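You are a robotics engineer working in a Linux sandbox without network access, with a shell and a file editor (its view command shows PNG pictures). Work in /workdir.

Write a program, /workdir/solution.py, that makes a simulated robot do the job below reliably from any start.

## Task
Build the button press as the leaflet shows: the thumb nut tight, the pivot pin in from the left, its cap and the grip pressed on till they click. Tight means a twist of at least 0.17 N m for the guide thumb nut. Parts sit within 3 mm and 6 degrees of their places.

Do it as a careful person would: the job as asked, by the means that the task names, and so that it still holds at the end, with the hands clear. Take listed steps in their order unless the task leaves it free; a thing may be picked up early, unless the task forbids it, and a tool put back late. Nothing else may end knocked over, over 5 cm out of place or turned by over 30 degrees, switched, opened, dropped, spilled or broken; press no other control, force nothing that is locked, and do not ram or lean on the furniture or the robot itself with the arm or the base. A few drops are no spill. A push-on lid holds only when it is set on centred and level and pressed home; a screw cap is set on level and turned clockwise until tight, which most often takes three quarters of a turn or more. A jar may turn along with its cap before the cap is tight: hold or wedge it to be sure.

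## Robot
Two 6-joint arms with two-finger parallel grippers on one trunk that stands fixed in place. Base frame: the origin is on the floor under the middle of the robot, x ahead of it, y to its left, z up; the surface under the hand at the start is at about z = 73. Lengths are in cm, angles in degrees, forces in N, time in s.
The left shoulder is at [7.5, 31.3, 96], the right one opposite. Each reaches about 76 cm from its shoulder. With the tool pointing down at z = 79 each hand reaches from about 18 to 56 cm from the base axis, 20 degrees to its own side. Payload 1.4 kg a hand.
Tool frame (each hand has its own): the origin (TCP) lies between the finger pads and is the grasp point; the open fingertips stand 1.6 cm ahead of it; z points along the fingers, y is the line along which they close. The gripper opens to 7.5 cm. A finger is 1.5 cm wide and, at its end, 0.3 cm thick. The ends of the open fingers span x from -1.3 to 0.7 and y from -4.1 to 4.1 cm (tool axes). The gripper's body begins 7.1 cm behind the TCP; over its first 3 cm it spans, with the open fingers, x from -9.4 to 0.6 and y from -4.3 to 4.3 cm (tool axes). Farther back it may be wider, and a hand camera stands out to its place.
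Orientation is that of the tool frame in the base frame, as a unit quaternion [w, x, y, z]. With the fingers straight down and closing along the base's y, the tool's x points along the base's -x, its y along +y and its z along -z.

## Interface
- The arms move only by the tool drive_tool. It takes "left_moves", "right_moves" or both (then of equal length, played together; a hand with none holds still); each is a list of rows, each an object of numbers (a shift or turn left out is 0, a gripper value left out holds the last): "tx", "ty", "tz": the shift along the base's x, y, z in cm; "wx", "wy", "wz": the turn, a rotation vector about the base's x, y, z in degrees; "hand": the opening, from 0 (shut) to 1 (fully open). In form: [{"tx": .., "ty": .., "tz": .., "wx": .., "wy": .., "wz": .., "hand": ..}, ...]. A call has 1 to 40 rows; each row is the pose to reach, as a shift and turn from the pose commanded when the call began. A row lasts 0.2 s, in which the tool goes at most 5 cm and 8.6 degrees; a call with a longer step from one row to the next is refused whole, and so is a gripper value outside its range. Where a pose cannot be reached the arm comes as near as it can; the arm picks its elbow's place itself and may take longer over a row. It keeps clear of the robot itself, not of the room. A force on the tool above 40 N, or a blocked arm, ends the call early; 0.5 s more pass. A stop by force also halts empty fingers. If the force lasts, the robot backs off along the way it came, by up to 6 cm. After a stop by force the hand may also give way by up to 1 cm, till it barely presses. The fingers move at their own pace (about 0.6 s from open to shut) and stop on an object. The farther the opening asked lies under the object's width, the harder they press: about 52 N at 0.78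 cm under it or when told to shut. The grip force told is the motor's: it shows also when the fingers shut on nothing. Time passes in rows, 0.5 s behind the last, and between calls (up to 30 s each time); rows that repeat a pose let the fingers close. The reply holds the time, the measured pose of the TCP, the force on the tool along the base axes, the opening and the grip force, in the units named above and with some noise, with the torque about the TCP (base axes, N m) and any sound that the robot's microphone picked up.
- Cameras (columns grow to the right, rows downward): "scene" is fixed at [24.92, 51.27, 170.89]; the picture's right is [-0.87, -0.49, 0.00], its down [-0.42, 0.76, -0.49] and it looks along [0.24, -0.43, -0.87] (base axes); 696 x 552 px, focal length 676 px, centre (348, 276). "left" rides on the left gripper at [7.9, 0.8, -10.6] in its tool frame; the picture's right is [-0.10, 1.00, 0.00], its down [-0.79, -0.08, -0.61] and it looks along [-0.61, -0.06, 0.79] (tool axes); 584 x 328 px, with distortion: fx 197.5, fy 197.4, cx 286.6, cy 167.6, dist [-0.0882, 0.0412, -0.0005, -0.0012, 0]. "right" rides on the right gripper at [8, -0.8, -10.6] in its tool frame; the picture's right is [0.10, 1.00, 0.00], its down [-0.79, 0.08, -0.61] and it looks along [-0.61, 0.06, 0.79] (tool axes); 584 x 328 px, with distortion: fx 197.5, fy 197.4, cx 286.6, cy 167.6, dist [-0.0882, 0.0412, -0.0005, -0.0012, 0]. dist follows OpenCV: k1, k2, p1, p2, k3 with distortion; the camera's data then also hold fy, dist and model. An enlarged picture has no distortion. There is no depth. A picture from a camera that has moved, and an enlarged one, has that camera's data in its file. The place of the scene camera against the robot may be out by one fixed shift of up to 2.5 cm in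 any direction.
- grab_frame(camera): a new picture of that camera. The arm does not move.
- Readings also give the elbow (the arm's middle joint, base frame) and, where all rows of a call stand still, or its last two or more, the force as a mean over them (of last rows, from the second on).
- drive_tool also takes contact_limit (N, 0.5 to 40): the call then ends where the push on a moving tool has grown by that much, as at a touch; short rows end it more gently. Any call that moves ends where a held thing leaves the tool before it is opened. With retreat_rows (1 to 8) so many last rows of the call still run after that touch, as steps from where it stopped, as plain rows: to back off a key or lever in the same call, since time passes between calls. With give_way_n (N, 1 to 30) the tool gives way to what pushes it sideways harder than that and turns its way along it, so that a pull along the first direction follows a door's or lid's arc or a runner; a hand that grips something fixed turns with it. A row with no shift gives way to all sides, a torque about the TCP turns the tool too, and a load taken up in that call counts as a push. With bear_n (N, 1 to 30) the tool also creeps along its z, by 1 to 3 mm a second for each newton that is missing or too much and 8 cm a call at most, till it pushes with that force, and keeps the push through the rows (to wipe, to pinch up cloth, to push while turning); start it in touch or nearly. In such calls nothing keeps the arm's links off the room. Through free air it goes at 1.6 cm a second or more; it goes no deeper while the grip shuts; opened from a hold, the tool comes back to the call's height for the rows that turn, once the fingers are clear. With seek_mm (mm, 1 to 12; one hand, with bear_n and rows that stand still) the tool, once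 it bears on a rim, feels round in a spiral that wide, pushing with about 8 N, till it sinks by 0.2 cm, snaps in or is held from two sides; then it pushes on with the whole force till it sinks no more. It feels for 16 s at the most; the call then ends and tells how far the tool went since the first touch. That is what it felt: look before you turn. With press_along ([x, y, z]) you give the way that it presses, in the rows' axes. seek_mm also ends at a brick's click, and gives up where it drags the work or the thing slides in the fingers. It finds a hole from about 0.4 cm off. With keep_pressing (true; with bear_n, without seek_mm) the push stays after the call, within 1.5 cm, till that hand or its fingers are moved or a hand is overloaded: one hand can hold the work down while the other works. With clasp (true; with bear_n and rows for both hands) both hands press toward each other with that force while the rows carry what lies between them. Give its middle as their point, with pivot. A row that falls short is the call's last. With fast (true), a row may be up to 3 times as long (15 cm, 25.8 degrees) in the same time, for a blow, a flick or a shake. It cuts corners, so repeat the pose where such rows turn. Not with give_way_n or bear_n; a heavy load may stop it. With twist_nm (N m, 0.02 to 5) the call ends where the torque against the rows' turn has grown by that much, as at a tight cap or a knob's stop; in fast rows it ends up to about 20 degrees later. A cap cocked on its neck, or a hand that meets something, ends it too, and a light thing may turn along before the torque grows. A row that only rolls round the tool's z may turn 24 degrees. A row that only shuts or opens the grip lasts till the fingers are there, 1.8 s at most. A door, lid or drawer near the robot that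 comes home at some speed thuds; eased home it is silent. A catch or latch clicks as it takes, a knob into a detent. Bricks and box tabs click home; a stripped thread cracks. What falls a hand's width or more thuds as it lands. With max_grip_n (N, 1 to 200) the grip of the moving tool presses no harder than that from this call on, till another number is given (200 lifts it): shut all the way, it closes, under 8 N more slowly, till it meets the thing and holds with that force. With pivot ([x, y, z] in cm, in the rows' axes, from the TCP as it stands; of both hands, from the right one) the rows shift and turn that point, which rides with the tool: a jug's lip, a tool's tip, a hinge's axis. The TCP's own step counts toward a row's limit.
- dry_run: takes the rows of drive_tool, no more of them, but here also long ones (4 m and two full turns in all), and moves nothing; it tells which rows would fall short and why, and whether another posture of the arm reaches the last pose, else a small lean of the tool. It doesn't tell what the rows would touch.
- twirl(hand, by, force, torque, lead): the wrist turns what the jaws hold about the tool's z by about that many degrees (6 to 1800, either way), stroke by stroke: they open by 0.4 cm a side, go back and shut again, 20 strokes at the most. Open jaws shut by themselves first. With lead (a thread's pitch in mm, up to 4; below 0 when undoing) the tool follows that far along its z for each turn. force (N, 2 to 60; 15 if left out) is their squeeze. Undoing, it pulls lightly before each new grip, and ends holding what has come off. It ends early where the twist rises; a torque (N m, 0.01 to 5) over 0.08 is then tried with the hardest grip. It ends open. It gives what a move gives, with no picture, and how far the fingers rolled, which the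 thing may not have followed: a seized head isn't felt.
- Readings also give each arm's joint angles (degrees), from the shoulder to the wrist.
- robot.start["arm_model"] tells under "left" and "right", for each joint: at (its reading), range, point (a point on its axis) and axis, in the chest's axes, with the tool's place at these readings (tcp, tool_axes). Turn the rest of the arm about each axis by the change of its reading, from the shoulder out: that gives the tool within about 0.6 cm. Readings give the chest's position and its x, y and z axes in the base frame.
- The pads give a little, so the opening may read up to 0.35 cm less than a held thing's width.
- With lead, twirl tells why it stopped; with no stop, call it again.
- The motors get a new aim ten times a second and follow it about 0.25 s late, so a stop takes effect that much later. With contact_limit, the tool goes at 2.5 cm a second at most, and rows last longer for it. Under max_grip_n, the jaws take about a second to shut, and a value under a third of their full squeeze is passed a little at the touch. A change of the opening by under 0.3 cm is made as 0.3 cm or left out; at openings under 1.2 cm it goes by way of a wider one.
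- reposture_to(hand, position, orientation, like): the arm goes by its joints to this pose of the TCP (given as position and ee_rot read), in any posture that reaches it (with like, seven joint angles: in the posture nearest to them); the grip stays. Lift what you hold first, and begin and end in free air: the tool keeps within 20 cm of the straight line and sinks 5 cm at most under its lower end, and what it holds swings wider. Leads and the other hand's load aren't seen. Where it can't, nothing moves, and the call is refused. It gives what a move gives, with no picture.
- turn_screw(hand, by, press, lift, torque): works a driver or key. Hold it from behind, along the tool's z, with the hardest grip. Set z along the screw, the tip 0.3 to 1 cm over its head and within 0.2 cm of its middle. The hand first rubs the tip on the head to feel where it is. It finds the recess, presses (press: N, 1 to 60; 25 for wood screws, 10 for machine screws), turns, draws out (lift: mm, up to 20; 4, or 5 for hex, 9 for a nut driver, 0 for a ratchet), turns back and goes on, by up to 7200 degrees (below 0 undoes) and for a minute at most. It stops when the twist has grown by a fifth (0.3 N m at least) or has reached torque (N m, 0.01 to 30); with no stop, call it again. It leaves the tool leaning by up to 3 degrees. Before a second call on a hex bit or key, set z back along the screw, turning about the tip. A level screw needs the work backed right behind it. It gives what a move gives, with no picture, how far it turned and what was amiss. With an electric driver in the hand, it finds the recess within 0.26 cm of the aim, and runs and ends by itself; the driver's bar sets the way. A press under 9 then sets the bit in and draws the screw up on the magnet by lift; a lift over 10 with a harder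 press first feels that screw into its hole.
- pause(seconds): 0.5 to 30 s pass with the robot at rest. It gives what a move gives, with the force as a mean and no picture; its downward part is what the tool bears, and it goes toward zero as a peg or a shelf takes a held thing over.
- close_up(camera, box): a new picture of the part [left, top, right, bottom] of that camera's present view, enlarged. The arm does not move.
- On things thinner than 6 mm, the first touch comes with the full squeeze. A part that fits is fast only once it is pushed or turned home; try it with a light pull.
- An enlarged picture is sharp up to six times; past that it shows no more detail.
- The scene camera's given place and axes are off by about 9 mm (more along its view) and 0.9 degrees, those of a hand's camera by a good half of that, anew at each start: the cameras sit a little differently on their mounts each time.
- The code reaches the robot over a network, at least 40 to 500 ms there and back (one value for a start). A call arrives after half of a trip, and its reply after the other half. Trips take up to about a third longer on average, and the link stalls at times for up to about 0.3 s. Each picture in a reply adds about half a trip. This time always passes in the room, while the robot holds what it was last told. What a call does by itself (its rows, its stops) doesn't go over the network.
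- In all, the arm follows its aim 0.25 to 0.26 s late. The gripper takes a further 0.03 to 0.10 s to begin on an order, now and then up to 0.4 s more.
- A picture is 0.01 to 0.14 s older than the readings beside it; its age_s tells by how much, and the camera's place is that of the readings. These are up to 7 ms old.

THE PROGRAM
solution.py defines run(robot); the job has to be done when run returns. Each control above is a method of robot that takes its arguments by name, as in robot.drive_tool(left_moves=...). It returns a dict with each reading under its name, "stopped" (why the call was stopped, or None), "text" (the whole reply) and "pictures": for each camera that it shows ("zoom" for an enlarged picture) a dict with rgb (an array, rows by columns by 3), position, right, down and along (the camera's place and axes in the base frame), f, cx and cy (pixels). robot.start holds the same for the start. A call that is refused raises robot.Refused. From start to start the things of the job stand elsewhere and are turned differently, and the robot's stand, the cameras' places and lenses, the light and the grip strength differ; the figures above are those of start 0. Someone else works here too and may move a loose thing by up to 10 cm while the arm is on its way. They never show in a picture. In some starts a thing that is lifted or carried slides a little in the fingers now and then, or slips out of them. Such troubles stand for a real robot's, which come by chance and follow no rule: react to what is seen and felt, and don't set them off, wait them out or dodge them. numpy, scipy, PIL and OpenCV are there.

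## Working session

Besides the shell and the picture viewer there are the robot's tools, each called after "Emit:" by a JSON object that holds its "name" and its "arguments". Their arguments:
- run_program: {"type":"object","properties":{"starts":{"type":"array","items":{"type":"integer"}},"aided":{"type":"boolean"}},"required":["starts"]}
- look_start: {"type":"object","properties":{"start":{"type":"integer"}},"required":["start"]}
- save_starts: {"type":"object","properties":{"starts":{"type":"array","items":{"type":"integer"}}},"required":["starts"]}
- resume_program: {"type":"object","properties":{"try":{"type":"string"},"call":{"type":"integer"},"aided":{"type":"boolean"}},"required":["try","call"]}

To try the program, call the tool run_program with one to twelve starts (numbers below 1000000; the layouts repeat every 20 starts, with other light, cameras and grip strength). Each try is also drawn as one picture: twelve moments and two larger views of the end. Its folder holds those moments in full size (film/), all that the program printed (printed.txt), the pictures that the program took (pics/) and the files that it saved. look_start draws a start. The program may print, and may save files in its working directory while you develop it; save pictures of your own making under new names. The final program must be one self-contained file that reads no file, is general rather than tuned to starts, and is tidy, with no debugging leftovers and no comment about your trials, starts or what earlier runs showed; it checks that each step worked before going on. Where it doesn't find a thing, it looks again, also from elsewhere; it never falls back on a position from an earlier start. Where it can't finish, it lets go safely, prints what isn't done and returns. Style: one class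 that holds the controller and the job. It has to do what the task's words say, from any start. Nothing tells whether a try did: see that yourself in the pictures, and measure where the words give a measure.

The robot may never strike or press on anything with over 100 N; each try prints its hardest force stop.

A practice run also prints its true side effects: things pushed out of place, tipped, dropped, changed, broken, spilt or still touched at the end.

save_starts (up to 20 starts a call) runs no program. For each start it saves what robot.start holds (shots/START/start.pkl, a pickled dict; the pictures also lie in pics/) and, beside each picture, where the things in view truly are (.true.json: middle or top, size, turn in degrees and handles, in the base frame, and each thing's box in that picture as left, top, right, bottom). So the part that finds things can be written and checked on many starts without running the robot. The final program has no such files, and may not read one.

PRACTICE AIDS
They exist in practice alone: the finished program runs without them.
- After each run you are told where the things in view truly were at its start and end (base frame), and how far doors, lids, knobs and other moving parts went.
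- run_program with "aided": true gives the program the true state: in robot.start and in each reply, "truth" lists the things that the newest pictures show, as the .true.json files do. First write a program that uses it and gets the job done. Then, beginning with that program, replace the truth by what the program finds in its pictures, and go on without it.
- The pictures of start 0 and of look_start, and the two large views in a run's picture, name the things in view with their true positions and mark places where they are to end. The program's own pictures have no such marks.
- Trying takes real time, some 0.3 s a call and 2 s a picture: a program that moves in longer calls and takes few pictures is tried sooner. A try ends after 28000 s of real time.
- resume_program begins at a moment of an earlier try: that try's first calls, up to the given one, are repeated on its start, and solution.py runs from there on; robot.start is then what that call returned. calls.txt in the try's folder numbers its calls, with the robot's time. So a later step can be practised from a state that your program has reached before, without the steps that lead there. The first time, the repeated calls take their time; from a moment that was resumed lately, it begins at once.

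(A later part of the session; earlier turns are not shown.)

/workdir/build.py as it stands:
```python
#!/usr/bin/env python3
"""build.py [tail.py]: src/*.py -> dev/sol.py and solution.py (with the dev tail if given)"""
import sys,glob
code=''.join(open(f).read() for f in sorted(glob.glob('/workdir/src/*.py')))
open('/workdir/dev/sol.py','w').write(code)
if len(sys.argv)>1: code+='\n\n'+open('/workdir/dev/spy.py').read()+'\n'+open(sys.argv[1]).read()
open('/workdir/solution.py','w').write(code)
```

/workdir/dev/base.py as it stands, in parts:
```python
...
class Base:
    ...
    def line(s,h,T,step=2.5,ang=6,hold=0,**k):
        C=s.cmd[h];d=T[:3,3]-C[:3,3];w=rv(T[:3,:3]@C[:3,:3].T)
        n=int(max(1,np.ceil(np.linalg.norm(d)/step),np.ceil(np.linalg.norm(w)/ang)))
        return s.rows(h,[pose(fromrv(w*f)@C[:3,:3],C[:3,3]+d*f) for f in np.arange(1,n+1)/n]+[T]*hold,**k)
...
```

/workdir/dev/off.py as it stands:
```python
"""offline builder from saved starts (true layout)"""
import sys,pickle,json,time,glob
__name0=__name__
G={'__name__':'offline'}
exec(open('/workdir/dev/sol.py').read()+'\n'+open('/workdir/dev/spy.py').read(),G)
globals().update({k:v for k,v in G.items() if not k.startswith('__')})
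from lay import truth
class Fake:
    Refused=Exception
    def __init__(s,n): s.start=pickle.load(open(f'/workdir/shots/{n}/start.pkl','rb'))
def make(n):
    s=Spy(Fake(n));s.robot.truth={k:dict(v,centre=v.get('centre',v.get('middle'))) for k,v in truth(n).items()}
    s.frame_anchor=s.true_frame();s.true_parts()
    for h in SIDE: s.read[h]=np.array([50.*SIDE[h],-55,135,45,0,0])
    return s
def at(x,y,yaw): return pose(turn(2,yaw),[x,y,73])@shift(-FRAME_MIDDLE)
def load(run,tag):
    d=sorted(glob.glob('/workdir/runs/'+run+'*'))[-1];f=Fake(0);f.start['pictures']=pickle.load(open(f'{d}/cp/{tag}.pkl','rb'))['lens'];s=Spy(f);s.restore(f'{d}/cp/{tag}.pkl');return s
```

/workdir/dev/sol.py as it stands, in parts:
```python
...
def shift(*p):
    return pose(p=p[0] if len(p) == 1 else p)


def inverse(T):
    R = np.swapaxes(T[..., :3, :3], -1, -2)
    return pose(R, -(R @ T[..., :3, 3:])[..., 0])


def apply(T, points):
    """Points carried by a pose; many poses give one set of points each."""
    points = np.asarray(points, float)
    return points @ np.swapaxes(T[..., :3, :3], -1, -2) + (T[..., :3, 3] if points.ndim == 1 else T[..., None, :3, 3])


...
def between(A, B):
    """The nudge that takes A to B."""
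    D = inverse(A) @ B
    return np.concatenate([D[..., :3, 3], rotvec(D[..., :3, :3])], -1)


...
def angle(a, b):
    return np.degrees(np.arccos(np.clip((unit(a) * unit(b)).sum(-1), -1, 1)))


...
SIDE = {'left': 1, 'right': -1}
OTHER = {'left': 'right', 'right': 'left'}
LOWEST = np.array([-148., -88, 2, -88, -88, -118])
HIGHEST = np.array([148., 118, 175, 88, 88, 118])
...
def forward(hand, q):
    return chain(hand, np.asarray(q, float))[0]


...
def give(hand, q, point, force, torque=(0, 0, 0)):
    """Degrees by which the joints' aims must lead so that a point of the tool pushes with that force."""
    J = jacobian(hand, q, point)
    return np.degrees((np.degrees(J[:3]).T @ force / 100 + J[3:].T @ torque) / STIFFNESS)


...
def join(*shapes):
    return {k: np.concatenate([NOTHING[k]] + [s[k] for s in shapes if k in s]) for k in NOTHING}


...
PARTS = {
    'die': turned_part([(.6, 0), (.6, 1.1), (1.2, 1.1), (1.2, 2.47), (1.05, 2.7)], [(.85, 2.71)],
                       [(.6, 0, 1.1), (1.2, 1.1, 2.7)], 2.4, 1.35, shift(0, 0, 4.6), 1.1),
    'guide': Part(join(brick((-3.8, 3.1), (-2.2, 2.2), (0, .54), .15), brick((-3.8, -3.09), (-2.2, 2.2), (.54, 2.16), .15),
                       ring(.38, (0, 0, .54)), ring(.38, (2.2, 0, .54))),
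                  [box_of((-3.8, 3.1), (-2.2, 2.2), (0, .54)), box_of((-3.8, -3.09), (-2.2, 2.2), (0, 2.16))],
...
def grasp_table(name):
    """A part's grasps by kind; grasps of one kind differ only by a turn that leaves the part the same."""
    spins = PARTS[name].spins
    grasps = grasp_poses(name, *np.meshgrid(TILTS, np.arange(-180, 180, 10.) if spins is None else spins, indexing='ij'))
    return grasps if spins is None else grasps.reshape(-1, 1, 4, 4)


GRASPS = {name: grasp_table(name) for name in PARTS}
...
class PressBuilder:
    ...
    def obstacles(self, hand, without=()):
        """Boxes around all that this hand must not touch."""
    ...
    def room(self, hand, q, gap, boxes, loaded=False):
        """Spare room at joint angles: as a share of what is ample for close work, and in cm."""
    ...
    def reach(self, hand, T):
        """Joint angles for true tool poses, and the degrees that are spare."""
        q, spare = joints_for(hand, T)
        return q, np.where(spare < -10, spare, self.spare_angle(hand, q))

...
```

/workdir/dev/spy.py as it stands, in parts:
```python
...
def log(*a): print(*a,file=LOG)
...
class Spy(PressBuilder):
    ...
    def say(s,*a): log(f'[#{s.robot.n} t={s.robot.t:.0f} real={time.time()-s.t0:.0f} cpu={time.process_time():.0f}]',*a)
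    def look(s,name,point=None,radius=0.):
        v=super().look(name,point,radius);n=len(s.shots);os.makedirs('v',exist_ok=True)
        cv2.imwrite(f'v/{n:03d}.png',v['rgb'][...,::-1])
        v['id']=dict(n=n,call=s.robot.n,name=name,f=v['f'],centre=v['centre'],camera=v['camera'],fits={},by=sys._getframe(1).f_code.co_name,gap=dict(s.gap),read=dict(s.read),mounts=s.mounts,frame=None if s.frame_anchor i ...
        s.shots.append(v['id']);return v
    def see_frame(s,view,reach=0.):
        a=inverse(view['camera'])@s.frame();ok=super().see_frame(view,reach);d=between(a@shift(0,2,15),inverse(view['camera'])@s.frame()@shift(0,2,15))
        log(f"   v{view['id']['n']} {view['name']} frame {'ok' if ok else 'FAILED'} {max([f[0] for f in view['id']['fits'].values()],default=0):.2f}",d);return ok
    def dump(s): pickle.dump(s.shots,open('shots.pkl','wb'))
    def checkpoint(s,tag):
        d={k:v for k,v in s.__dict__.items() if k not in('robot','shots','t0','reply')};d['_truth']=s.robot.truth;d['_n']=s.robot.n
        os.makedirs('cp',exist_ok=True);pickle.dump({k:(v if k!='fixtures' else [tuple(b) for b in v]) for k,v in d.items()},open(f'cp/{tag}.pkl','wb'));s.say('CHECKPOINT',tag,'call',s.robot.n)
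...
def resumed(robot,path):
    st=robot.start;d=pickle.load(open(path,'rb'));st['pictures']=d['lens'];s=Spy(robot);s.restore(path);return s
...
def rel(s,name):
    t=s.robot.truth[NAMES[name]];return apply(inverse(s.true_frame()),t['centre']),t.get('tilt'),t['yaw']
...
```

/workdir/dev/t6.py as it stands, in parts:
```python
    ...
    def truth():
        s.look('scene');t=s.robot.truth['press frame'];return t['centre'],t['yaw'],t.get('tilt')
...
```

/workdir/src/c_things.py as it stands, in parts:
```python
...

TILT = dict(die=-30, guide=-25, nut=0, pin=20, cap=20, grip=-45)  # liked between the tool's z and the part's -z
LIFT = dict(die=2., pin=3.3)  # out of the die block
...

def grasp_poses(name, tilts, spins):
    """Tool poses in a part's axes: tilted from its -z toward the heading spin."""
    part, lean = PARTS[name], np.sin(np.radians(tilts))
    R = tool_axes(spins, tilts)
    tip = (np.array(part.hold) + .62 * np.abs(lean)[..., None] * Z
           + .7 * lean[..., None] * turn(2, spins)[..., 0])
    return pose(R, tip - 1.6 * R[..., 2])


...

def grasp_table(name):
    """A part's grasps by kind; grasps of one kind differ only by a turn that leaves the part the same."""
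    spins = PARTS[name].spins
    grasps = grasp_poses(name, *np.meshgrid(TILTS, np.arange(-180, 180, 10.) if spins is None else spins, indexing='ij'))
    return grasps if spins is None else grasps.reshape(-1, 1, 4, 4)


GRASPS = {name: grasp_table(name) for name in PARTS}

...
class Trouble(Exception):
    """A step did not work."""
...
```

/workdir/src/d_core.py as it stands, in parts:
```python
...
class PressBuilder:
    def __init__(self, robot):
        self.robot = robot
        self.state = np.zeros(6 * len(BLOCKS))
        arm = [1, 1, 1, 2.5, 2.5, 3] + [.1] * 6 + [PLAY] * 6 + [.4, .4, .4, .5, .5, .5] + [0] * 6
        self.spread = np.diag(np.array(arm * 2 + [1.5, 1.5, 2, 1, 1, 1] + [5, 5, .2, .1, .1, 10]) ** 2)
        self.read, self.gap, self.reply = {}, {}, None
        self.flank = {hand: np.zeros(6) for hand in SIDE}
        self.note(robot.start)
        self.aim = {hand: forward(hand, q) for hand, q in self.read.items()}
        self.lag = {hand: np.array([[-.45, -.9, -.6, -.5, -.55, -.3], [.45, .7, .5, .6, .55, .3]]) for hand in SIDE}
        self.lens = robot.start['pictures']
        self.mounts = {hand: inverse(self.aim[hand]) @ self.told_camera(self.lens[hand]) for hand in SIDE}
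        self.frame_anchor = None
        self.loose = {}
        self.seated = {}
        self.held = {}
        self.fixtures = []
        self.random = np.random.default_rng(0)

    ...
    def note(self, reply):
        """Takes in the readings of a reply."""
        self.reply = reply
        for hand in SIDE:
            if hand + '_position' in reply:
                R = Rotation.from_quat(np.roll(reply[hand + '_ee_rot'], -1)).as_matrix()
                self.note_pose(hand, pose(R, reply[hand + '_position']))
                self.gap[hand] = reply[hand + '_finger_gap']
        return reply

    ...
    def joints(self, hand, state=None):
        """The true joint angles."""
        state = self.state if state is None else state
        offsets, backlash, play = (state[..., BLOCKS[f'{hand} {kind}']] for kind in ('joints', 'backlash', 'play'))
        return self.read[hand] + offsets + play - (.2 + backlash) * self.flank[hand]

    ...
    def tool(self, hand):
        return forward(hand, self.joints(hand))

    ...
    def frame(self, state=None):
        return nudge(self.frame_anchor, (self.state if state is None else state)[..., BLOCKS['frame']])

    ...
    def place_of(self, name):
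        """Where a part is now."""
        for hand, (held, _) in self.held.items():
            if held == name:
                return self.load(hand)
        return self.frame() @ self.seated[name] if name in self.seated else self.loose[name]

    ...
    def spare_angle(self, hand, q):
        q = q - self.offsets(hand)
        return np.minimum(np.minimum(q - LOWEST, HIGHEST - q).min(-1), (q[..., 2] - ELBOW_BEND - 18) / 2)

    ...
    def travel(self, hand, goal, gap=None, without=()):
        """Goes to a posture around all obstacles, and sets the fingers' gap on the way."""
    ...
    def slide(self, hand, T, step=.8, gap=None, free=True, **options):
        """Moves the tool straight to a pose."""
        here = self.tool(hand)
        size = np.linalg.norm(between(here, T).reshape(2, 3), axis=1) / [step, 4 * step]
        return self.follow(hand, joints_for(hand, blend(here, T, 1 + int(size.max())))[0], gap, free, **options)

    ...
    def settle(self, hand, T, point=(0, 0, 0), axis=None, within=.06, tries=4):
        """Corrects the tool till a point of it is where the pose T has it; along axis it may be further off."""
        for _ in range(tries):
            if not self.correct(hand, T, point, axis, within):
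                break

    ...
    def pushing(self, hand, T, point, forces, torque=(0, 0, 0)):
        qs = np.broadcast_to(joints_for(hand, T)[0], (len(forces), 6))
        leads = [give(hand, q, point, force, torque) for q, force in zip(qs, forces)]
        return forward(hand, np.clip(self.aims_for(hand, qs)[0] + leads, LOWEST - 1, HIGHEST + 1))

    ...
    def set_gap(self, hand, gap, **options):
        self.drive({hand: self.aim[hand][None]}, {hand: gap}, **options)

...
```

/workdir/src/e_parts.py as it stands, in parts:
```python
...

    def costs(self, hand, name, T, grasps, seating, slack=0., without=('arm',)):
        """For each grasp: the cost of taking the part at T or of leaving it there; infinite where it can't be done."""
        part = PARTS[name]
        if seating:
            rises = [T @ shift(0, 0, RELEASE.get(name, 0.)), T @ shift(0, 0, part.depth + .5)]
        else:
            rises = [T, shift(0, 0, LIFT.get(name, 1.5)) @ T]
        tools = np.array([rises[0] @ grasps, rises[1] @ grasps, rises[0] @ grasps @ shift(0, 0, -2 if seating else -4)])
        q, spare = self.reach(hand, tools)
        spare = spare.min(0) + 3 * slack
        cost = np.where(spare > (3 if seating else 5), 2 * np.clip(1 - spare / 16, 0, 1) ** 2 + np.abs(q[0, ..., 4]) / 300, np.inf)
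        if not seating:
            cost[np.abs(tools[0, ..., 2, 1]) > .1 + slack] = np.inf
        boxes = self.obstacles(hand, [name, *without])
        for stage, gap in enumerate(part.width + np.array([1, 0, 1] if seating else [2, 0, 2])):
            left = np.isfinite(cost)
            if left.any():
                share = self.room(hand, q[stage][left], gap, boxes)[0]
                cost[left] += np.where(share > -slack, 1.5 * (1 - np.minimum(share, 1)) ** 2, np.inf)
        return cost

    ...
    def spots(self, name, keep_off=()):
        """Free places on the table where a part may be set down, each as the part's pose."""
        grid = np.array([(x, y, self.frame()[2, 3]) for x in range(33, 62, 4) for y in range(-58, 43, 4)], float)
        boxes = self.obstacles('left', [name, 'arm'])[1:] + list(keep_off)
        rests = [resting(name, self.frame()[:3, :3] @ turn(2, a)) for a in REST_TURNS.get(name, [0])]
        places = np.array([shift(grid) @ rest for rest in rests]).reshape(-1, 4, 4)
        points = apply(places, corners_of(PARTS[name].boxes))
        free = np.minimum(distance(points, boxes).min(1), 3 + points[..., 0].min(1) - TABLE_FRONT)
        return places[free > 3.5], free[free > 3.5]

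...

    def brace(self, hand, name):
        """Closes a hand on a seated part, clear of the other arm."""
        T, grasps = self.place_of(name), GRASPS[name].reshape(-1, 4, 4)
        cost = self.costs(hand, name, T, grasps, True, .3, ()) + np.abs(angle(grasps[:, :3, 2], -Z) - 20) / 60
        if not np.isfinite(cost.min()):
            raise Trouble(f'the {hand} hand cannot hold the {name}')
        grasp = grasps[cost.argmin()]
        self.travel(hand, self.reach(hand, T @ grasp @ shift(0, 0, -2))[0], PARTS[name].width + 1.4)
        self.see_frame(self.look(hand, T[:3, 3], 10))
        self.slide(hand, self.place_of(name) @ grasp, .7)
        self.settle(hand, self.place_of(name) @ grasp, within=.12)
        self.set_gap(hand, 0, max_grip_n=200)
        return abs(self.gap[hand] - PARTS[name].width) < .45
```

```bash
cd /workdir; cut -c1-230 runs/032_start3/log.txt
```

```text
[#480 t=553 real=3 cpu=0] 5 [ 4.8  0.9 -0.3] [-6.2, -1.8, -1.5] lead [-2.5 -0.6  0.5 -7.8 -0.8  1.7] [3.43 7.71] [ 33.71 -11.37  96.43]
{'name': 'press frame', 'centre': [49.3, -12.7, 85.1], 'size': [21.5, 20.5, 24.2], 'yaw': -87.0, 'tilt': 0, 'foot_top_z': [73.0, 97.1]} (array([ -0.35, -11.06,  22.7 ]), 89, 90.0)
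[#482 t=555 real=7 cpu=0] 7 [ 7.1  1.1 -0.5] [-8.6, -1.8, -1.5] lead [ -2.6  -1.    0.5 -10.5  -1.9   1.8] [ 4.64 10.84] [ 33.79 -11.36  96.44]
{'name': 'press frame', 'centre': [49.3, -12.7, 85.1], 'size': [21.5, 20.5, 24.2], 'yaw': -87.0, 'tilt': 0, 'foot_top_z': [73.0, 97.2]} (array([ -0.45, -11.06,  22.7 ]), 89, 90.0)
[#484 t=556 real=11 cpu=0] 9 [ 9.2  1.1 -0.7] [-10.1, -2.1, 0.3] lead [ -2.8  -0.9   0.2 -12.8  -3.    1.6] [ 5.9  13.69] [ 33.87 -11.36  96.48]
{'name': 'press frame', 'centre': [49.3, -12.7, 85.1], 'size': [21.5, 20.5, 24.2], 'yaw': -87.0, 'tilt': 0, 'foot_top_z': [73.0, 97.2]} (array([ -0.45, -11.06,  22.7 ]), 90, 91.0)
[#486 t=558 real=15 cpu=1] 11 [10.8  1.1  0.4] [-11.2, -2.5, -1.3] lead [ -2.9  -0.7  -0.6 -14.8  -4.    1.6] [ 7.14 16.3 ] [ 33.9  -11.49  96.38]
{'name': 'press frame', 'centre': [49.3, -12.7, 85.1], 'size': [21.5, 20.5, 24.2], 'yaw': -87.0, 'tilt': 0, 'foot_top_z': [73.0, 97.2]} (array([ -0.35, -11.06,  22.7 ]), 90, 91.0)
[#492 t=570 real=27 cpu=1] CHECKPOINT grip_loose call 492
[#497 t=582 real=34 cpu=1] (60, 'still', 8) [ 10.   -2.2 -17.6] [7.0, -3.7, 7.9] lead [-1.5  3.4  0.9  7.7  1.9  0.7] [ 6.51 11.41] [ 49.64 -47.93  75.24]
[#498 t=584 real=35 cpu=1] (60, 'still', 12) [  7.4  -1.7 -18.8] [6.8, -2.4, 10.3] lead [-1.5  4.2  1.9 10.4  1.6  1. ] [ 8.94 15.75] [ 48.4  -47.59  74.52]
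   ! #499 drive_tool stopped in row 6 (right hand): the arm was blocked (hand on something outside); the commanded pose is now the measured one ['stopped in row 6 (right hand): the arm was blocked (hand on something outside); the 
[#499 t=586 real=37 cpu=1] (60, 'still', 15) [ 11.9  -3.8 -11.8] [-0.5, -0.3, 0.9] lead [ 0.1  0.1  0.1 -0.3 -0.1 -0.1] [0. 0.] [ 48.84 -47.68  75.44]
[#501 t=588 real=38 cpu=1] (60, 'moving', 8) [  2.3  -1.1 -10.2] [6.0, 1.5, 11.5] lead [-1.   2.2  2.8  6.1  0.1  1.1] [ 6.21 10.29] [ 48.07 -47.63  74.71]
[#502 t=590 real=39 cpu=1] (60, 'moving', 12) [  2.   -0.8 -14.1] [2.6, 3.1, 16.4] lead [-1.   3.4  3.6 10.2 -0.1  1.2] [ 9.57 16.48] [ 47.84 -47.72  74.46]
[#503 t=591 real=40 cpu=1] (60, 'moving', 15) [  3.8  -1.5 -19.4] [0.6, 4.0, 21.7] lead [-0.9  4.3  4.  13.6 -0.9  1.7] [11.89 20.97] [ 47.57 -47.74  74.18]
   ! #504 drive_tool stopped in row 4 (right hand): the arm was blocked (hand on something outside); the commanded pose is now the measured one ['stopped in row 4 (right hand): the arm was blocked (hand on something outside); the 
[#504 t=593 real=41 cpu=1] (60, 'moving', 18) [ 13.9  -2.8 -13.8] [0.1, 1.0, 9.5] lead [ 0.1  0.1  0.1 -0.3 -0.1 -0.1] [0. 0.] [ 48.12 -47.51  75.  ]
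[#506 t=596 real=44 cpu=1] (60, 'bear', 8) [  4.6  -1.1 -11.9] [5.9, 0.7, 11.0] lead [-0.6  2.1  3.2  5.5 -0.3  1.6] [6.2  9.91] [ 47.77 -48.24  74.79]
[#507 t=597 real=45 cpu=1]    after [ 5.9 -1.2 -7. ] [2.7, 3.1, 7.3] lead [-0.7  0.5  1.5 -0.3  0.8  1.5] [1.47 1.61] [ 47.48 -48.65  74.79]
[#508 t=600 real=47 cpu=1] (60, 'bear', 12) [  6.3  -1.  -18.1] [3.0, 2.7, 13.6] lead [-0.3  3.2  3.7  9.9 -0.8  1.7] [ 9.2 15.8] [ 47.03 -49.32  74.49]
[#509 t=601 real=48 cpu=1]    after [  9.6  -2.2 -10.8] [3.6, 2.4, 4.1] lead [-0.2  0.8  1.5 -0.1 -0.1  0.9] [1.71 2.05] [ 46.78 -49.98  74.8 ]
   ! #510 drive_tool stopped in row 9 (right hand): the arm was blocked (hand on something outside); the commanded pose is now the measured one ['stopped in row 9 (right hand): the arm was blocked (hand on something outside); the 
[#510 t=604 real=50 cpu=1] (60, 'bear', 15) [ 13.   -2.1 -12.5] [0.7, 1.1, 1.9] lead [ 0.1  0.1  0.1 -0.3 -0.1 -0.1] [0. 0.] [ 47.22 -50.37  75.4 ]
[#511 t=605 real=50 cpu=1]    after [ 6.1 -0.8 -6.3] [4.9, 0.9, 4.0] lead [-0.6  0.4  1.5 -0.9  0.9  0.7] [1.05 0.81] [ 46.59 -50.86  75.08]
[#518 t=618 real=56 cpu=1] (15, 'still', 8) [ 0.6 -0.  -8.6] [0.9, 0.9, 11.7] lead [-0.4  2.2  3.2 -1.8  1.3  0.4] [3.5  3.63] [ 50.44 -49.52  74.9 ]
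[#519 t=620 real=57 cpu=1] (15, 'still', 12) [  0.5  -0.6 -12.5] [0.9, 2.2, 14.9] lead [-0.6  3.3  4.  -1.6  0.3  0.7] [5.17 5.58] [ 50.38 -49.6   74.82]
[#520 t=622 real=58 cpu=1] (15, 'still', 15) [  0.4  -0.6 -15.4] [-0.8, 2.3, 18.9] lead [-0.5  4.3  4.5 -1.3 -0.2  0.7] [6.41 7.22] [ 50.35 -49.67  74.7 ]
[#521 t=624 real=59 cpu=1] (15, 'still', 18) [  1.1  -0.6 -19.1] [-1.7, 2.2, 21.2] lead [-0.6  5.   5.7 -2.1 -0.6  0.9] [7.7  8.45] [ 50.27 -49.71  74.62]
[#522 t=625 real=59 cpu=1] (15, 'still', 21) [  0.9  -0.6 -22. ] [-0.7, 1.4, 25.0] lead [-0.5  6.   6.  -1.9 -1.5  1.1] [ 8.9  10.02] [ 50.26 -49.79  74.54]
[#523 t=627 real=60 cpu=1] (15, 'still', 24) [  1.3  -0.6 -25.3] [-1.0, 2.5, 26.8] lead [-0.4  6.7  6.9 -2.8 -2.6  1.2] [ 9.9  10.88] [ 50.03 -49.81  74.35]
   ! #524 drive_tool stopped in row 6 (right hand): the arm was blocked (hand on something outside); the commanded pose is now the measured one ['stopped in row 6 (right hand): the arm was blocked (hand on something outside); the 
[#524 t=629 real=61 cpu=1] (15, 'still', 28) [-1.9 -0.2 -0.3] [0.1, 0.4, 1.5] lead [ 0.1  0.1  0.1  0.2 -0.1 -0.1] [0. 0.] [ 50.62 -49.61  75.12]
[#526 t=631 real=62 cpu=1] (15, 'moving', 8) [-1.1 -0.8 -8.7] [-1.9, 2.8, 11.7] lead [-0.3  2.4  1.7 -0.9 -2.3  1. ] [3.19 3.52] [ 50.39 -49.91  74.9 ]
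[#527 t=633 real=63 cpu=1] (15, 'moving', 12) [ -0.4  -0.8 -13.3] [-0.6, 2.3, 16.6] lead [-0.3  3.5  3.  -1.5 -3.6  1.4] [4.99 5.65] [ 50.27 -49.99  74.76]
[#528 t=634 real=64 cpu=1] (15, 'moving', 15) [ -0.2  -0.7 -16.5] [-0.9, 1.9, 19.9] lead [-0.3  4.4  3.7 -1.6 -4.9  1.7] [6.4  7.58] [ 50.21 -50.08  74.66]
[#529 t=636 real=64 cpu=1] (15, 'moving', 18) [ -0.1  -0.6 -19.9] [-0.8, 2.0, 21.6] lead [-0.3  5.4  4.1 -1.7 -6.6  2.2] [7.77 9.62] [ 50.11 -50.16  74.58]
[#530 t=637 real=65 cpu=1] (15, 'moving', 21) [ -0.2  -0.6 -22.7] [0.5, -0.4, 23.8] lead [-0.3  6.3  4.4 -1.5 -8.5  2.5] [ 9.08 11.76] [ 49.99 -50.21  74.41]
[#531 t=638 real=66 cpu=1] (15, 'moving', 24) [  0.3  -0.5 -26.2] [0.5, 1.3, 27.3] lead [ -0.2   7.    5.4  -2.3 -10.6   3.1] [10.45 13.79] [ 49.8  -50.26  74.22]
[#532 t=640 real=66 cpu=1] (15, 'moving', 28) [ -0.3  -0.6 -29.5] [-0.7, 3.3, 29.6] lead [ -0.2   7.8   5.8  -2.5 -13.4   3.7] [11.87 16.56] [ 49.51 -50.22  73.64]
   ! #533 drive_tool stopped in row 3 (right hand): the arm was blocked (hand on something outside); the commanded pose is now the measured one ['stopped in row 3 (right hand): the arm was blocked (hand on something outside); the 
[#533 t=641 real=67 cpu=1] (15, 'moving', 32) [-1.4  1.3 -2.6] [0.6, 0.1, 1.8] lead [ 0.1  0.1  0.1  0.2 -0.  -0.1] [0. 0.] [ 50.05 -49.92  75.  ]
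[#535 t=644 real=68 cpu=1] (15, 'bear', 8) [ -1.6   0.  -10.1] [-1.8, 3.4, 11.8] lead [-0.3  2.2  1.2 -0.6 -5.3  1.7] [3.54 5.51] [ 49.81 -50.2   74.69]
[#536 t=645 real=69 cpu=1]    after [-1.8  0.1 -5. ] [2.3, -1.3, 5.4] lead [-0.4  0.5  0.2 -0.4 -2.5  0.9] [1.3  2.58] [ 49.84 -50.2   74.83]
[#537 t=648 real=70 cpu=1] (15, 'bear', 12) [ -1.5   0.3 -14.5] [-1.0, 2.3, 17.1] lead [-0.3  3.1  2.  -0.6 -8.5  2.9] [5.51 8.94] [ 49.67 -50.34  74.49]
[#538 t=649 real=71 cpu=1]    after [-0.8  0.1 -4.4] [0.5, 1.6, 7.5] lead [-0.7  0.5  0.8 -1.2 -1.8  1. ] [1.41 2.12] [ 49.67 -50.27  74.74]
[#539 t=651 real=72 cpu=1] (15, 'bear', 15) [ -0.4   0.3 -18. ] [0.4, -0.7, 19.6] lead [ -0.3   3.3   3.7  -1.7 -11.4   3.4] [ 7.1  11.79] [ 49.5  -50.44  74.31]
[#540 t=652 real=72 cpu=1]    after [-0.3  0.1 -5.3] [-1.1, 2.4, 6.9] lead [-0.6  0.   1.5 -1.8 -2.6  0.9] [1.48 2.93] [ 49.53 -50.36  74.63]
[#541 t=654 real=73 cpu=1] (15, 'bear', 18) [ -0.6   0.6 -22.4] [0.0, -0.6, 23.2] lead [ -0.1   3.2   4.9  -2.1 -16.    4.6] [ 8.7  16.25] [ 49.41 -50.53  74.04]
[#542 t=656 real=74 cpu=1]    after [ 0.6  0.1 -5.5] [-1.5, 1.5, 8.2] lead [-0.6 -0.2  2.  -2.7 -3.   0.4] [1.56 3.34] [ 49.39 -50.45  74.46]
[#543 t=658 real=75 cpu=1] (15, 'bear', 21) [  0.1   0.8 -26.5] [-1.1, -2.5, 25.5] lead [ -0.    2.8   6.7  -3.9 -20.6   6. ] [10.42 20.76] [ 49.28 -50.61  73.72]
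[#544 t=660 real=76 cpu=1]    after [ 2.3 -0.1 -6.1] [-1.4, 4.0, 11.3] lead [-0.6 -1.1  3.6 -4.3 -3.6  1. ] [1.65 4.44] [ 49.32 -50.64  74.27]
[#545 t=662 real=77 cpu=1] (15, 'bear', 24) [  1.9  -1.1 -24.6] [1.1, 1.4, 30.0] lead [ -1.3   5.4   6.9  -7.1 -18.9   8.4] [12.5  19.19] [ 49.31 -50.74  73.5 ]
[#546 t=663 real=78 cpu=1]    after [ 3.8 -1.  -4.7] [-1.4, 4.1, 11.4] lead [-1.  -0.4  4.2 -5.7 -2.   1.2] [2.04 3.67] [ 49.52 -50.78  74.46]
   ! #547 drive_tool stopped in row 9 (right hand): the arm was blocked (hand on something outside); the commanded pose is now the measured one ['stopped in row 9 (right hand): the arm was blocked (hand on something outside); the 
[#547 t=666 real=79 cpu=1] (15, 'bear', 28) [-1.4  3.6 -2. ] [0.4, -2.6, -0.9] lead [ 0.1  0.1  0.1  0.3  0.1 -0.1] [0. 0.] [ 49.65 -50.51  74.64]
[#548 t=667 real=80 cpu=1]    after [ 0.   0.3 -2. ] [1.8, 0.3, 6.6] lead [-1.   0.8  0.5 -2.4 -0.1  1.1] [1.36 2.48] [ 49.4  -50.45  74.64]
```

```bash
cd /workdir; cat > /tmp/fm.py <<'EOF'
import sys;sys.path.insert(0,'/workdir/dev')
from off import *
s=make(3);s.loose={};s.seated={k:p.seat for k,p in PARTS.items()}
PARTS['knob']=PARTS['grip']._replace(width=3.3,hold=(0,0,4.5));GRASPS['knob']=grasp_table('knob')
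def best(hand,name,T,force,skip,top=1):
    G=GRASPS[name].reshape(-1,4,4);q,sp=s.reach(hand,T@G);ok=sp>4;G,q=G[ok],q[ok]
    if not len(G): return [(0,None,0)]
    sh=s.room(hand,q,PARTS[name].width+.8,s.obstacles(hand,[skip,'arm']))[0];G,q=G[sh>0],q[sh>0]
    out=[]
    for g,qq in zip(G,q):
        a=qq+give(hand,qq,(0,0,.8),30*force);d=np.linalg.norm(forward(hand,a)[:3,3]-forward(hand,qq)[:3,3])
        if ((a>LOWEST-1)&(a<HIGHEST+1)).all(): out.append((30*11/d,qq,angle(g[:3,2],-Z)))
    return sorted(out,key=lambda r:-r[0])[:top] or [(0,None,0)]
if __name__=='__main__':
  for yaw in (-105,-90,-75,-60,-45,-20,0):
    print('yaw',yaw,' (cap R, pin L | knob R, pinbrace L, lever L | knob L, capbrace R)')
    for x in (43,47,51,55):
        row=''
        for y in (-16,-10,-4):
            s.frame_anchor=F=at(x,y,yaw);fx,fy=F[:3,0],F[:3,1];P=lambda n:F@PARTS[n].seat
            v=[best('right','cap',P('cap'),-fx,'cap'),best('left','pin',P('pin'),fx,'pin'),best('right','knob',P('grip'),fy,'grip'),best('left','pin',P('pin'),-fy,'pin'),best('left','lever',P('lever'),-fy,'lever'),best('left','knob',P('grip'),fy,'grip'),best('right','cap',P('cap'),-fy,'cap')]
            row+='   ({},{}) {:2.0f} {:2.0f}|{:2.0f} {:2.0f} {:2.0f}|{:2.0f} {:2.0f}'.format(x,y,*[min(99,a[0][0]) for a in v])
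        print(row)
EOF
time python /tmp/fm.py
```

```text
yaw -105  (cap R, pin L | knob R, pinbrace L, lever L | knob L, capbrace R)
   (43,-16) 72 28|48 26  0|28 49   (43,-10) 75 36|38 41 20|39 41   (43,-4) 75 40|29 67 19|48 40
   (47,-16) 58 22|47 26  0|26 47   (47,-10) 60 30|41 33 20|36 41   (47,-4) 60 34|31 73 19|45 39
   (51,-16) 48 17|67 24  0|41 47   (51,-10) 49 27|47 29  0|50 35   (51,-4) 50 30|38 69 19|58 31
   (55,-16) 40  0|90  0  0|51 43   (55,-10) 41 24|66 36  0|62 32   (55,-4) 41 26|50 47  0|72 29
yaw -90  (cap R, pin L | knob R, pinbrace L, lever L | knob L, capbrace R)
   (43,-16) 57 41|45 24  0|23 79   (43,-10) 56 49|47 29  0|30 64   (43,-4) 54 52|47 35 21|43 42
   (47,-16) 47 32|47 24  0|23 86   (47,-10) 47 41|45 28  0|27 65   (47,-4) 45 43|47 31 21|38 43
   (51,-16) 40 24|68 21  0|29 87   (51,-10) 39 34|59 25  0|36 67   (51,-4) 38 37|49 30 20|42 46
   (55,-16) 34  0|90  0  0|32 96   (55,-10) 33 30|96 24  0|47 69   (55,-4) 32 31|79 31  0|65 48
yaw -75  (cap R, pin L | knob R, pinbrace L, lever L | knob L, capbrace R)
   (43,-16) 50 66|63 23  0|20 91   (43,-10) 48 78|50 25  0|23 89   (43,-4) 44 78|46 32 26|25 80
   (47,-16) 43 50|61 21  0|19 94   (47,-10) 41 63|51 24  0|22 99   (47,-4) 38 64|50 35  0|25 90
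   (51,-16) 36 36|59 19  0|20 99   (51,-10) 35 51|68 23  0|25 99   (51,-4) 33 52|53 27  0|31 86
   (55,-16) 32 22|75 16  0|20 92   (55,-10) 30 41|72 21  0|26 80   (55,-4) 28 43|84 24  0|37 60
yaw -60  (cap R, pin L | knob R, pinbrace L, lever L | knob L, capbrace R)
   (43,-16) 46 99|99 22  0|18 98   (43,-10) 44 99|71 28  0|20 99   (43,-4) 40 99|58 33  0|23 99
   (47,-16) 41 78|89 19  0|16 99   (47,-10) 38 99|77 26  0|19 99   (47,-4) 34 99|61 35  0|23 99
   (51,-16) 34 54|84 17  0|16 99   (51,-10) 33 90|76 23  0|20 99   (51,-4) 31 88|65 26  0|24 90
   (55,-16) 31 33|99 15  0|14 99   (55,-10) 29 66|72 20  0|19 89   (55,-4) 27 73|70 24  0|24 64
yaw -45  (cap R, pin L | knob R, pinbrace L, lever L | knob L, capbrace R)
   (43,-16) 46 99|99 23  0|17 99   (43,-10) 43 93|99 28  0|19 98   (43,-4) 38 92|98 32  0|22 99
   (47,-16) 42 80|99 21  0| 0 93   (47,-10) 36 99|99 26  0|18 95   (47,-4) 33 99|99 29  0|20 99
   (51,-16) 38 60|99 18  0| 0 81   (51,-10) 33 99|99 23  0|17 86   (51,-4) 29 99|99 27  0|20 80
   (55,-16) 31 40|99 15  0| 0 68   (55,-10) 27 96|99 20  0|15 70   (55,-4) 25 99|99 25  0|18 99
yaw -20  (cap R, pin L | knob R, pinbrace L, lever L | knob L, capbrace R)
   (43,-16) 40 47|93 28  0| 0 66   (43,-10) 40 57|99 33  0|18 71   (43,-4) 37 62|99 32 24|20 72
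   (47,-16) 40 45|79 24  0| 0 55   (47,-10) 37 61|89 29  0| 0 59   (47,-4) 33 63|99 29  0|19 61
   (51,-16) 39 36|64 21  0| 0 46   (51,-10) 35 61|73 24  0| 0 50   (51,-4) 30 99|79 26  0|18 51
   (55,-16) 35 27|53 18  0| 0 39   (55,-10) 29 48|59 22  0| 0 42   (55,-4) 27 87|63 24  0| 0 43
yaw 0  (cap R, pin L | knob R, pinbrace L, lever L | knob L, capbrace R)
   (43,-16) 44 31|57 32  0| 0 42   (43,-10) 42 46|63 38 23| 0 46   (43,-4) 39 63|65 41 25|21 47
   (47,-16)  0 28|50 29  0| 0 37   (47,-10) 40 42|53 34  0| 0 39   (47,-4) 36 58|54 37 24| 0 40
   (51,-16)  0 23|43 26  0| 0  0   (51,-10) 41 36|45 30  0| 0 34   (51,-4) 34 53|45 33  0| 0 34
   (55,-16)  0 19|38 19  0| 0  0   (55,-10)  0 30|38 26  0| 0  0   (55,-4)  0 45|38 29  0| 0  0
real	0m32.517s
user	0m59.253s
sys	0m1.309s
```

```bash
cd /workdir; python - <<'EOF'
p='src/e_parts.py';s=open(p).read()
a=s.index("    def brace(self")
s=s[:a]+'''    # ------------------------------------------------------------ pressing a part home with both hands

    def strength(self, hand, q, way):
        """The force with which a hand can push that way before its aim leads it too far."""
        aim = q + give(hand, q, PINCH, 30 * way)
        if self.spare_angle(hand, aim) < -1:
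            return 0.
        return 30 * MOST_LEAD / np.linalg.norm((forward(hand, aim) - forward(hand, q))[:3, 3])

    def brace(self, hand, name, way, enough):
        """Closes a hand on a seated part, in a posture from which it can push that way."""
        part = KNOB if name == 'grip' else PARTS[name]
        grasps = grasp_table(part).reshape(-1, 4, 4)
        q, spare = self.reach(hand, np.array([self.place_of(name) @ grasps @ shift(0, 0, -back) for back in (0, 2.5)]))
        able = np.flatnonzero(spare.min(0) > 3)
        share = self.room(hand, q[:, able], part.width + 1.2, self.obstacles(hand, [name]))[0].min(0)
        worth = [min(self.strength(hand, q[0, i], way), enough) + 6 * min(room, 1) + min(spare[:, i].min(), 12) / 4 if room > -.1 else 0
                 for i, room in zip(able, share)]
        if max(worth, default=0) < 15:
            raise Trouble(f'the {hand} hand cannot hold the {name}')
        best = able[np.argmax(worth)]
        self.travel(hand, q[1, best], part.width + 1.4)
        self.see_frame(self.look(hand, self.place_of(name)[:3, 3], 10))
        self.slide(hand, self.place_of(name) @ grasps[best], .7)
        self.settle(hand, self.place_of(name) @ grasps[best], PINCH, within=.1)
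        self.set_gap(hand, 0, max_grip_n=200)
        if abs(self.gap[hand] - part.width) > .5:
            raise Trouble(f'the {hand} hand did not get hold of the {name}')

    def press(self, hand, way, spared):
        """One hand pushes ever harder and the other holds against it, less the newtons spared; tells whether it snapped."""
        helper = OTHER[hand]
        starts = {arm: self.tool(arm) for arm in SIDE}
        most = {arm: self.strength(arm, self.joints(arm), sign * way) for arm, sign in ((hand, 1), (helper, -1))}

        def ramp(forces):
            against = np.clip(forces - spared, 0, most[helper])
            return self.drive({hand: self.pushing(hand, self.tool(hand), PINCH, np.outer(forces, way)),
                               helper: self.pushing(helper, self.tool(helper), PINCH, np.outer(-against, way))})

        self.heard, force = '', 0
        for level in np.linspace(8, min(most[hand], most[helper] + FRAME_BEARS, 42), 11):
            if not ramp(np.linspace(force, level, 5)[1:]):
                break
            force = level
            if self.snapped() or max(np.linalg.norm((self.tool(arm) - starts[arm])[:3, 3]) for arm in SIDE) > 2.2:
                break
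        if not self.reply['stopped']:
            ramp(np.linspace(force, 0, 8)[1:])
        return self.snapped()

    def snapped(self):
        return 'snap' in self.heard or 'click' in self.heard
'''
s=s.replace('''    def costs(self, hand, name, T, grasps, seating, slack=0., without=('arm',)):''','''    def costs(self, hand, name, T, grasps, seating, slack=0.):''').replace("[name, *without])\n        for stage","[name, 'arm'])\n        for stage")
open(p,'w').write(s)
p='src/c_things.py';s=open(p).read()
s=s.replace('''def grasp_poses(name, tilts, spins):
    """Tool poses in a part's axes: tilted from its -z toward the heading spin."""
    part, lean = PARTS[name], np.sin(np.radians(tilts))''','''def grasp_poses(part, tilts, spins):
    """Tool poses in a part's axes: tilted from its -z toward the heading spin."""
    lean = np.sin(np.radians(tilts))''').replace('''def grasp_table(name):''','''def grasp_table(part):''').replace("spins = PARTS[name].spins\n    grasps = grasp_poses(name,","spins = part.spins\n    grasps = grasp_poses(part,").replace("GRASPS = {name: grasp_table(name) for name in PARTS}","GRASPS = {name: grasp_table(part) for name, part in PARTS.items()}")
s=s.replace("TILT = dict(","KNOB = PARTS['grip']._replace(width=3.3, hold=(0, 0, 4.4))  # the grip, held by its ball\nPINCH = np.array([0, 0, .8])\nMOST_LEAD = 10.8  # with its aim farther ahead, an arm counts as blocked\nFRAME_BEARS = 9.  # push at the pivot that the frame takes without tipping\n\nTILT = dict(")
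open(p,'w').write(s)
p='src/d_core.py';s=open(p).read()
s=s.replace("self.read, self.gap, self.reply = {}, {}, None","self.read, self.gap, self.reply, self.heard = {}, {}, None, ''").replace("        self.reply = reply\n","        self.reply = reply\n        self.heard += ''.join(line for line in reply.get('text', '').splitlines() if line.startswith('heard'))\n")
open(p,'w').write(s)
EOF
cat >> dev/spy.py <<'EOF'
_drive=PressBuilder.drive
def drive(s,aims,gaps=None,**o):
    ok=_drive(s,aims,gaps,**o)
    if sys._getframe(1).f_code.co_name=='ramp':
        R=s.frame()[:3,:3].T
        log('   ramp',*[f"{k} {(R@s.force(k,PINCH)).round(1)} at {apply(inverse(s.frame()),s.tool(k)[:3,3])} lead {np.linalg.norm(between(s.aim[k],forward(k,s.read[k]))[:3]):.1f} ft {np.linalg.norm(s.reply[k+'_ft_force']):.0f}" for k in SIDE])
        if getattr(s,'film',0): s.look('scene',apply(s.frame(),(0,-3,20)),16);log('      ',rel(s,'grip'),rel(s,'lever'),s.robot.truth['press frame']['centre'],s.robot.truth['press frame']['yaw'])
    return ok
Spy.drive=drive
EOF
cat > dev/t14.py <<'EOF'
def run(robot):
    s=resumed(robot,'/workdir/runs/032_start3/cp/grip_loose.pkl');s.film=1
    try:
        way=s.frame()[:3,1]
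        s.brace('right','grip',way,42);s.say(s.joints('right'),s.gap,inverse(s.frame())@s.tool('right'))
        s.brace('left','pin',-way,32);s.say(s.joints('left'),s.gap,inverse(s.frame())@s.tool('left'));s.checkpoint('braced')
        s.say(s.press('right',way,5))
        for k in SIDE: s.set_gap(k,s.gap[k]+1.4);s.slide(k,s.tool(k)@shift(0,0,-2.5),.6)
        s.look('scene',apply(s.frame(),(0,-3,20)),16);s.say(rel(s,'grip'))
    finally: s.dump()
EOF
python build.py dev/t14.py
```

```text
(no output)
```

Emit:
{"name": "resume_program", "arguments": {"try": "032_start3", "call": 492, "aided": true}}

```text
start 3: the program ran to its end; ended at 615 s after 41 calls; force stops 0; side effects: none; picture: runs/033_start3/film.png
truly, at the start (base frame, cm): press frame middle [49.3, -12.7, 85.1], turned -87.0 degrees; lower die middle [45.3, 7.1, 76.4], turned -87.0 degrees; guide bush middle [34.0, 21.4, 74.8], turned -100.0 degrees; return spring middle [29.9, -4.2, 74.2], turned 41.0 degrees; press ram middle [52.9, 21.7, 78.0], turned 144.0 degrees; press lever middle [34.8, -25.6, 74.0], turned -2.0 degrees; pivot pin middle [45.1, 12.6, 77.0], turned -87.0 degrees; edge guide middle [39.9, -54.3, 74.1], turned -12.0 degrees; pivot cap middle [49.3, -30.1, 73.8], turned 38.0 degrees; lever grip middle [56.9, -38.7, 74.4], turned 19.0 degrees; guide thumb nut middle [32.7, -42.9, 73.9], turned -13.0 degrees; pink coat button middle [56.2, 48.2, 74.2], turned 146.0 degrees; die block middle [45.1, 12.6, 74.6], turned -87.0 degrees; blue coat button middle [56.3, 52.5, 74.2], turned -82.0 degrees; black coat button middle [60.5, 48.1, 74.2], turned 12.0 degrees; teal coat button middle [60.3, 52.4, 74.2], turned -28.0 degrees
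truly, at the end (base frame, cm): press frame middle [49.3, -12.7, 85.1], turned -87.0 degrees; lower die middle [45.3, 7.1, 76.4], turned -87.0 degrees; guide bush middle [44.9, -11.1, 89.5], turned -102.0 degrees; return spring middle [44.9, -11.1, 92.5], turned -3.0 degrees; press ram middle [44.9, -11.1, 89.7], turned 104.0 degrees; press lever middle [43.0, -11.3, 95.7], turned -87.0 degrees; pivot pin middle [50.6, -10.8, 95.7], turned 3.0 degrees; edge guide middle [45.2, -17.4, 79.8], turned -87.0 degrees; pivot cap middle [50.7, -13.9, 95.7], turned 3.0 degrees; lever grip middle [33.9, -11.7, 95.6], turned 96.0 degrees; guide thumb nut middle [34.9, -44.4, 74.3], turned 53.0 degrees; die block middle [45.1, 12.6, 74.6], turned -87.0 degrees; leaflet middle [77.5, 7.7, 86.3], turned -99.0 degrees
```

```bash
cd /workdir; cut -c1-230 runs/033_start3/log.txt
```

```text
   v0 right frame ok 0.59 [-0.02  0.    0.    0.    0.01  0.01]
   settle in 4
[#501 t=581 real=8 cpu=1] [  2.07  17.13 123.17  34.25  80.36  -4.54] {'left': 5.98, 'right': 2.93} [[ -0.03  -0.17  -0.99   0.76]
 [ -1.    -0.01   0.03 -12.01]
 [ -0.02   0.99  -0.17  22.73]
 [  0.     0.     0.     1.  ]]
   v1 left frame ok 0.58 [ 0.02  0.01  0.   -0.01  0.   -0.03]
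   settle in 4
[#510 t=595 real=34 cpu=1] [-43.91  27.1  117.25 -40.86  -4.94 -75.67] {'left': 1.85, 'right': 2.92} [[-0.64  0.01  0.77 -3.73]
 [ 0.72  0.35  0.6   4.97]
 [-0.26  0.94 -0.23 23.12]
 [ 0.    0.    0.    1.  ]]
[#510 t=595 real=34 cpu=1] CHECKPOINT braced call 510
   ramp left [ 0.2 -2.7 -0.4] at [-3.7   4.94 23.17] lead 1.0 ft 3 right [ 22.4 -19.9 -14.5] at [  0.71 -11.85  22.73] lead 2.6 ft 7
       (array([ -0.55, -11.05,  22.5 ]), 92, 94.0) (array([-0.18, -1.96, 22.7 ]), 91, -89.0) [49.3, -12.7, 85.1] -87.0
   ramp left [-0.4 -5.2 -0.2] at [-3.6   4.88 23.12] lead 2.0 ft 4 right [ 23.5 -18.3 -16. ] at [  0.66 -11.83  22.73] lead 3.2 ft 10
       (array([ -0.55, -11.05,  22.5 ]), 92, 95.0) (array([-0.18, -1.96, 22.7 ]), 91, -89.0) [49.3, -12.7, 85.1] -87.0
   ramp left [-0.1 -7.1 -0.3] at [-3.53  4.81 23.12] lead 3.2 ft 4 right [11.8 -1.4 -8.1] at [  0.65 -11.86  22.7 ] lead 3.8 ft 10
       (array([ -0.55, -11.05,  22.4 ]), 92, 95.0) (array([-0.18, -1.96, 22.7 ]), 91, -89.0) [49.3, -12.7, 85.1] -87.0
   ramp left [ 0.1 -9.  -0.7] at [-3.42  4.76 23.1 ] lead 4.3 ft 6 right [ 4.5  9.  -2.7] at [  0.67 -11.82  22.7 ] lead 4.4 ft 11
       (array([ -0.65, -11.05,  22.4 ]), 92, 95.0) (array([-0.28, -1.95, 22.7 ]), 91, -89.0) [49.3, -12.7, 85.1] -87.0
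   ramp left [ -0.2 -11.5  -0.5] at [-3.34  4.68 23.09] lead 5.5 ft 9 right [ 7.8  7.4 -5.3] at [  0.7  -11.76  22.68] lead 5.0 ft 11
       (array([ -0.55, -11.05,  22.4 ]), 92, 95.0) (array([-0.28, -1.95, 22.7 ]), 91, -89.0) [49.3, -12.7, 85.1] -87.0
   ramp left [ -0.4 -13.9  -0.7] at [-3.21  4.62 23.09] lead 6.6 ft 10 right [ 9.1  8.  -6.6] at [  0.72 -11.7   22.63] lead 5.8 ft 15
       (array([ -0.55, -11.05,  22.4 ]), 92, 95.0) (array([-0.28, -1.95, 22.7 ]), 91, -89.0) [49.3, -12.7, 85.1] -87.0
   ramp left [ -0.5 -16.2  -0.7] at [-3.13  4.58 23.08] lead 7.8 ft 12 right [ 5.1 15.6 -2.7] at [  0.73 -11.66  22.66] lead 6.6 ft 16
       (array([ -0.65, -11.05,  22.4 ]), 92, 95.0) (array([-0.28, -1.95, 22.7 ]), 91, -89.0) [49.3, -12.7, 85.1] -87.0
   ! #525 drive_tool stopped in row 4 (left hand): the arm was blocked; the commanded pose is now the measured one ['stopped in row 4 (left hand): the arm was blocked; the commanded pose is now the measured one']
   ramp left [-1.3 -2.6  0.3] at [-3.73  4.9  23.12] lead 0.0 ft 1 right [-19.2   8.9   7.1] at [  0.72 -11.84  22.96] lead 0.0 ft 2
       (array([ -0.56, -11.15,  22.6 ]), 91, 93.0) (array([-0.18, -2.06, 22.7 ]), 90, -89.0) [49.3, -12.7, 85.1] -87.0
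   ramp left [-1.4 -1.8  0.5] at [-3.78  4.97 23.09] lead 0.5 ft 4 right [-7.2  2.1  1.8] at [  1.17 -11.88  22.6 ] lead 0.7 ft 0
       (array([ -0.25, -11.07,  22.4 ]), 92, 96.0) (array([ 0.02, -1.97, 22.7 ]), 91, -88.0) [49.3, -12.7, 85.1] -87.0
[#528 t=610 real=77 cpu=2] False
[#533 t=615 real=85 cpu=2] (array([ -0.05, -11.08,  22.6 ]), 92, 96.0)
```

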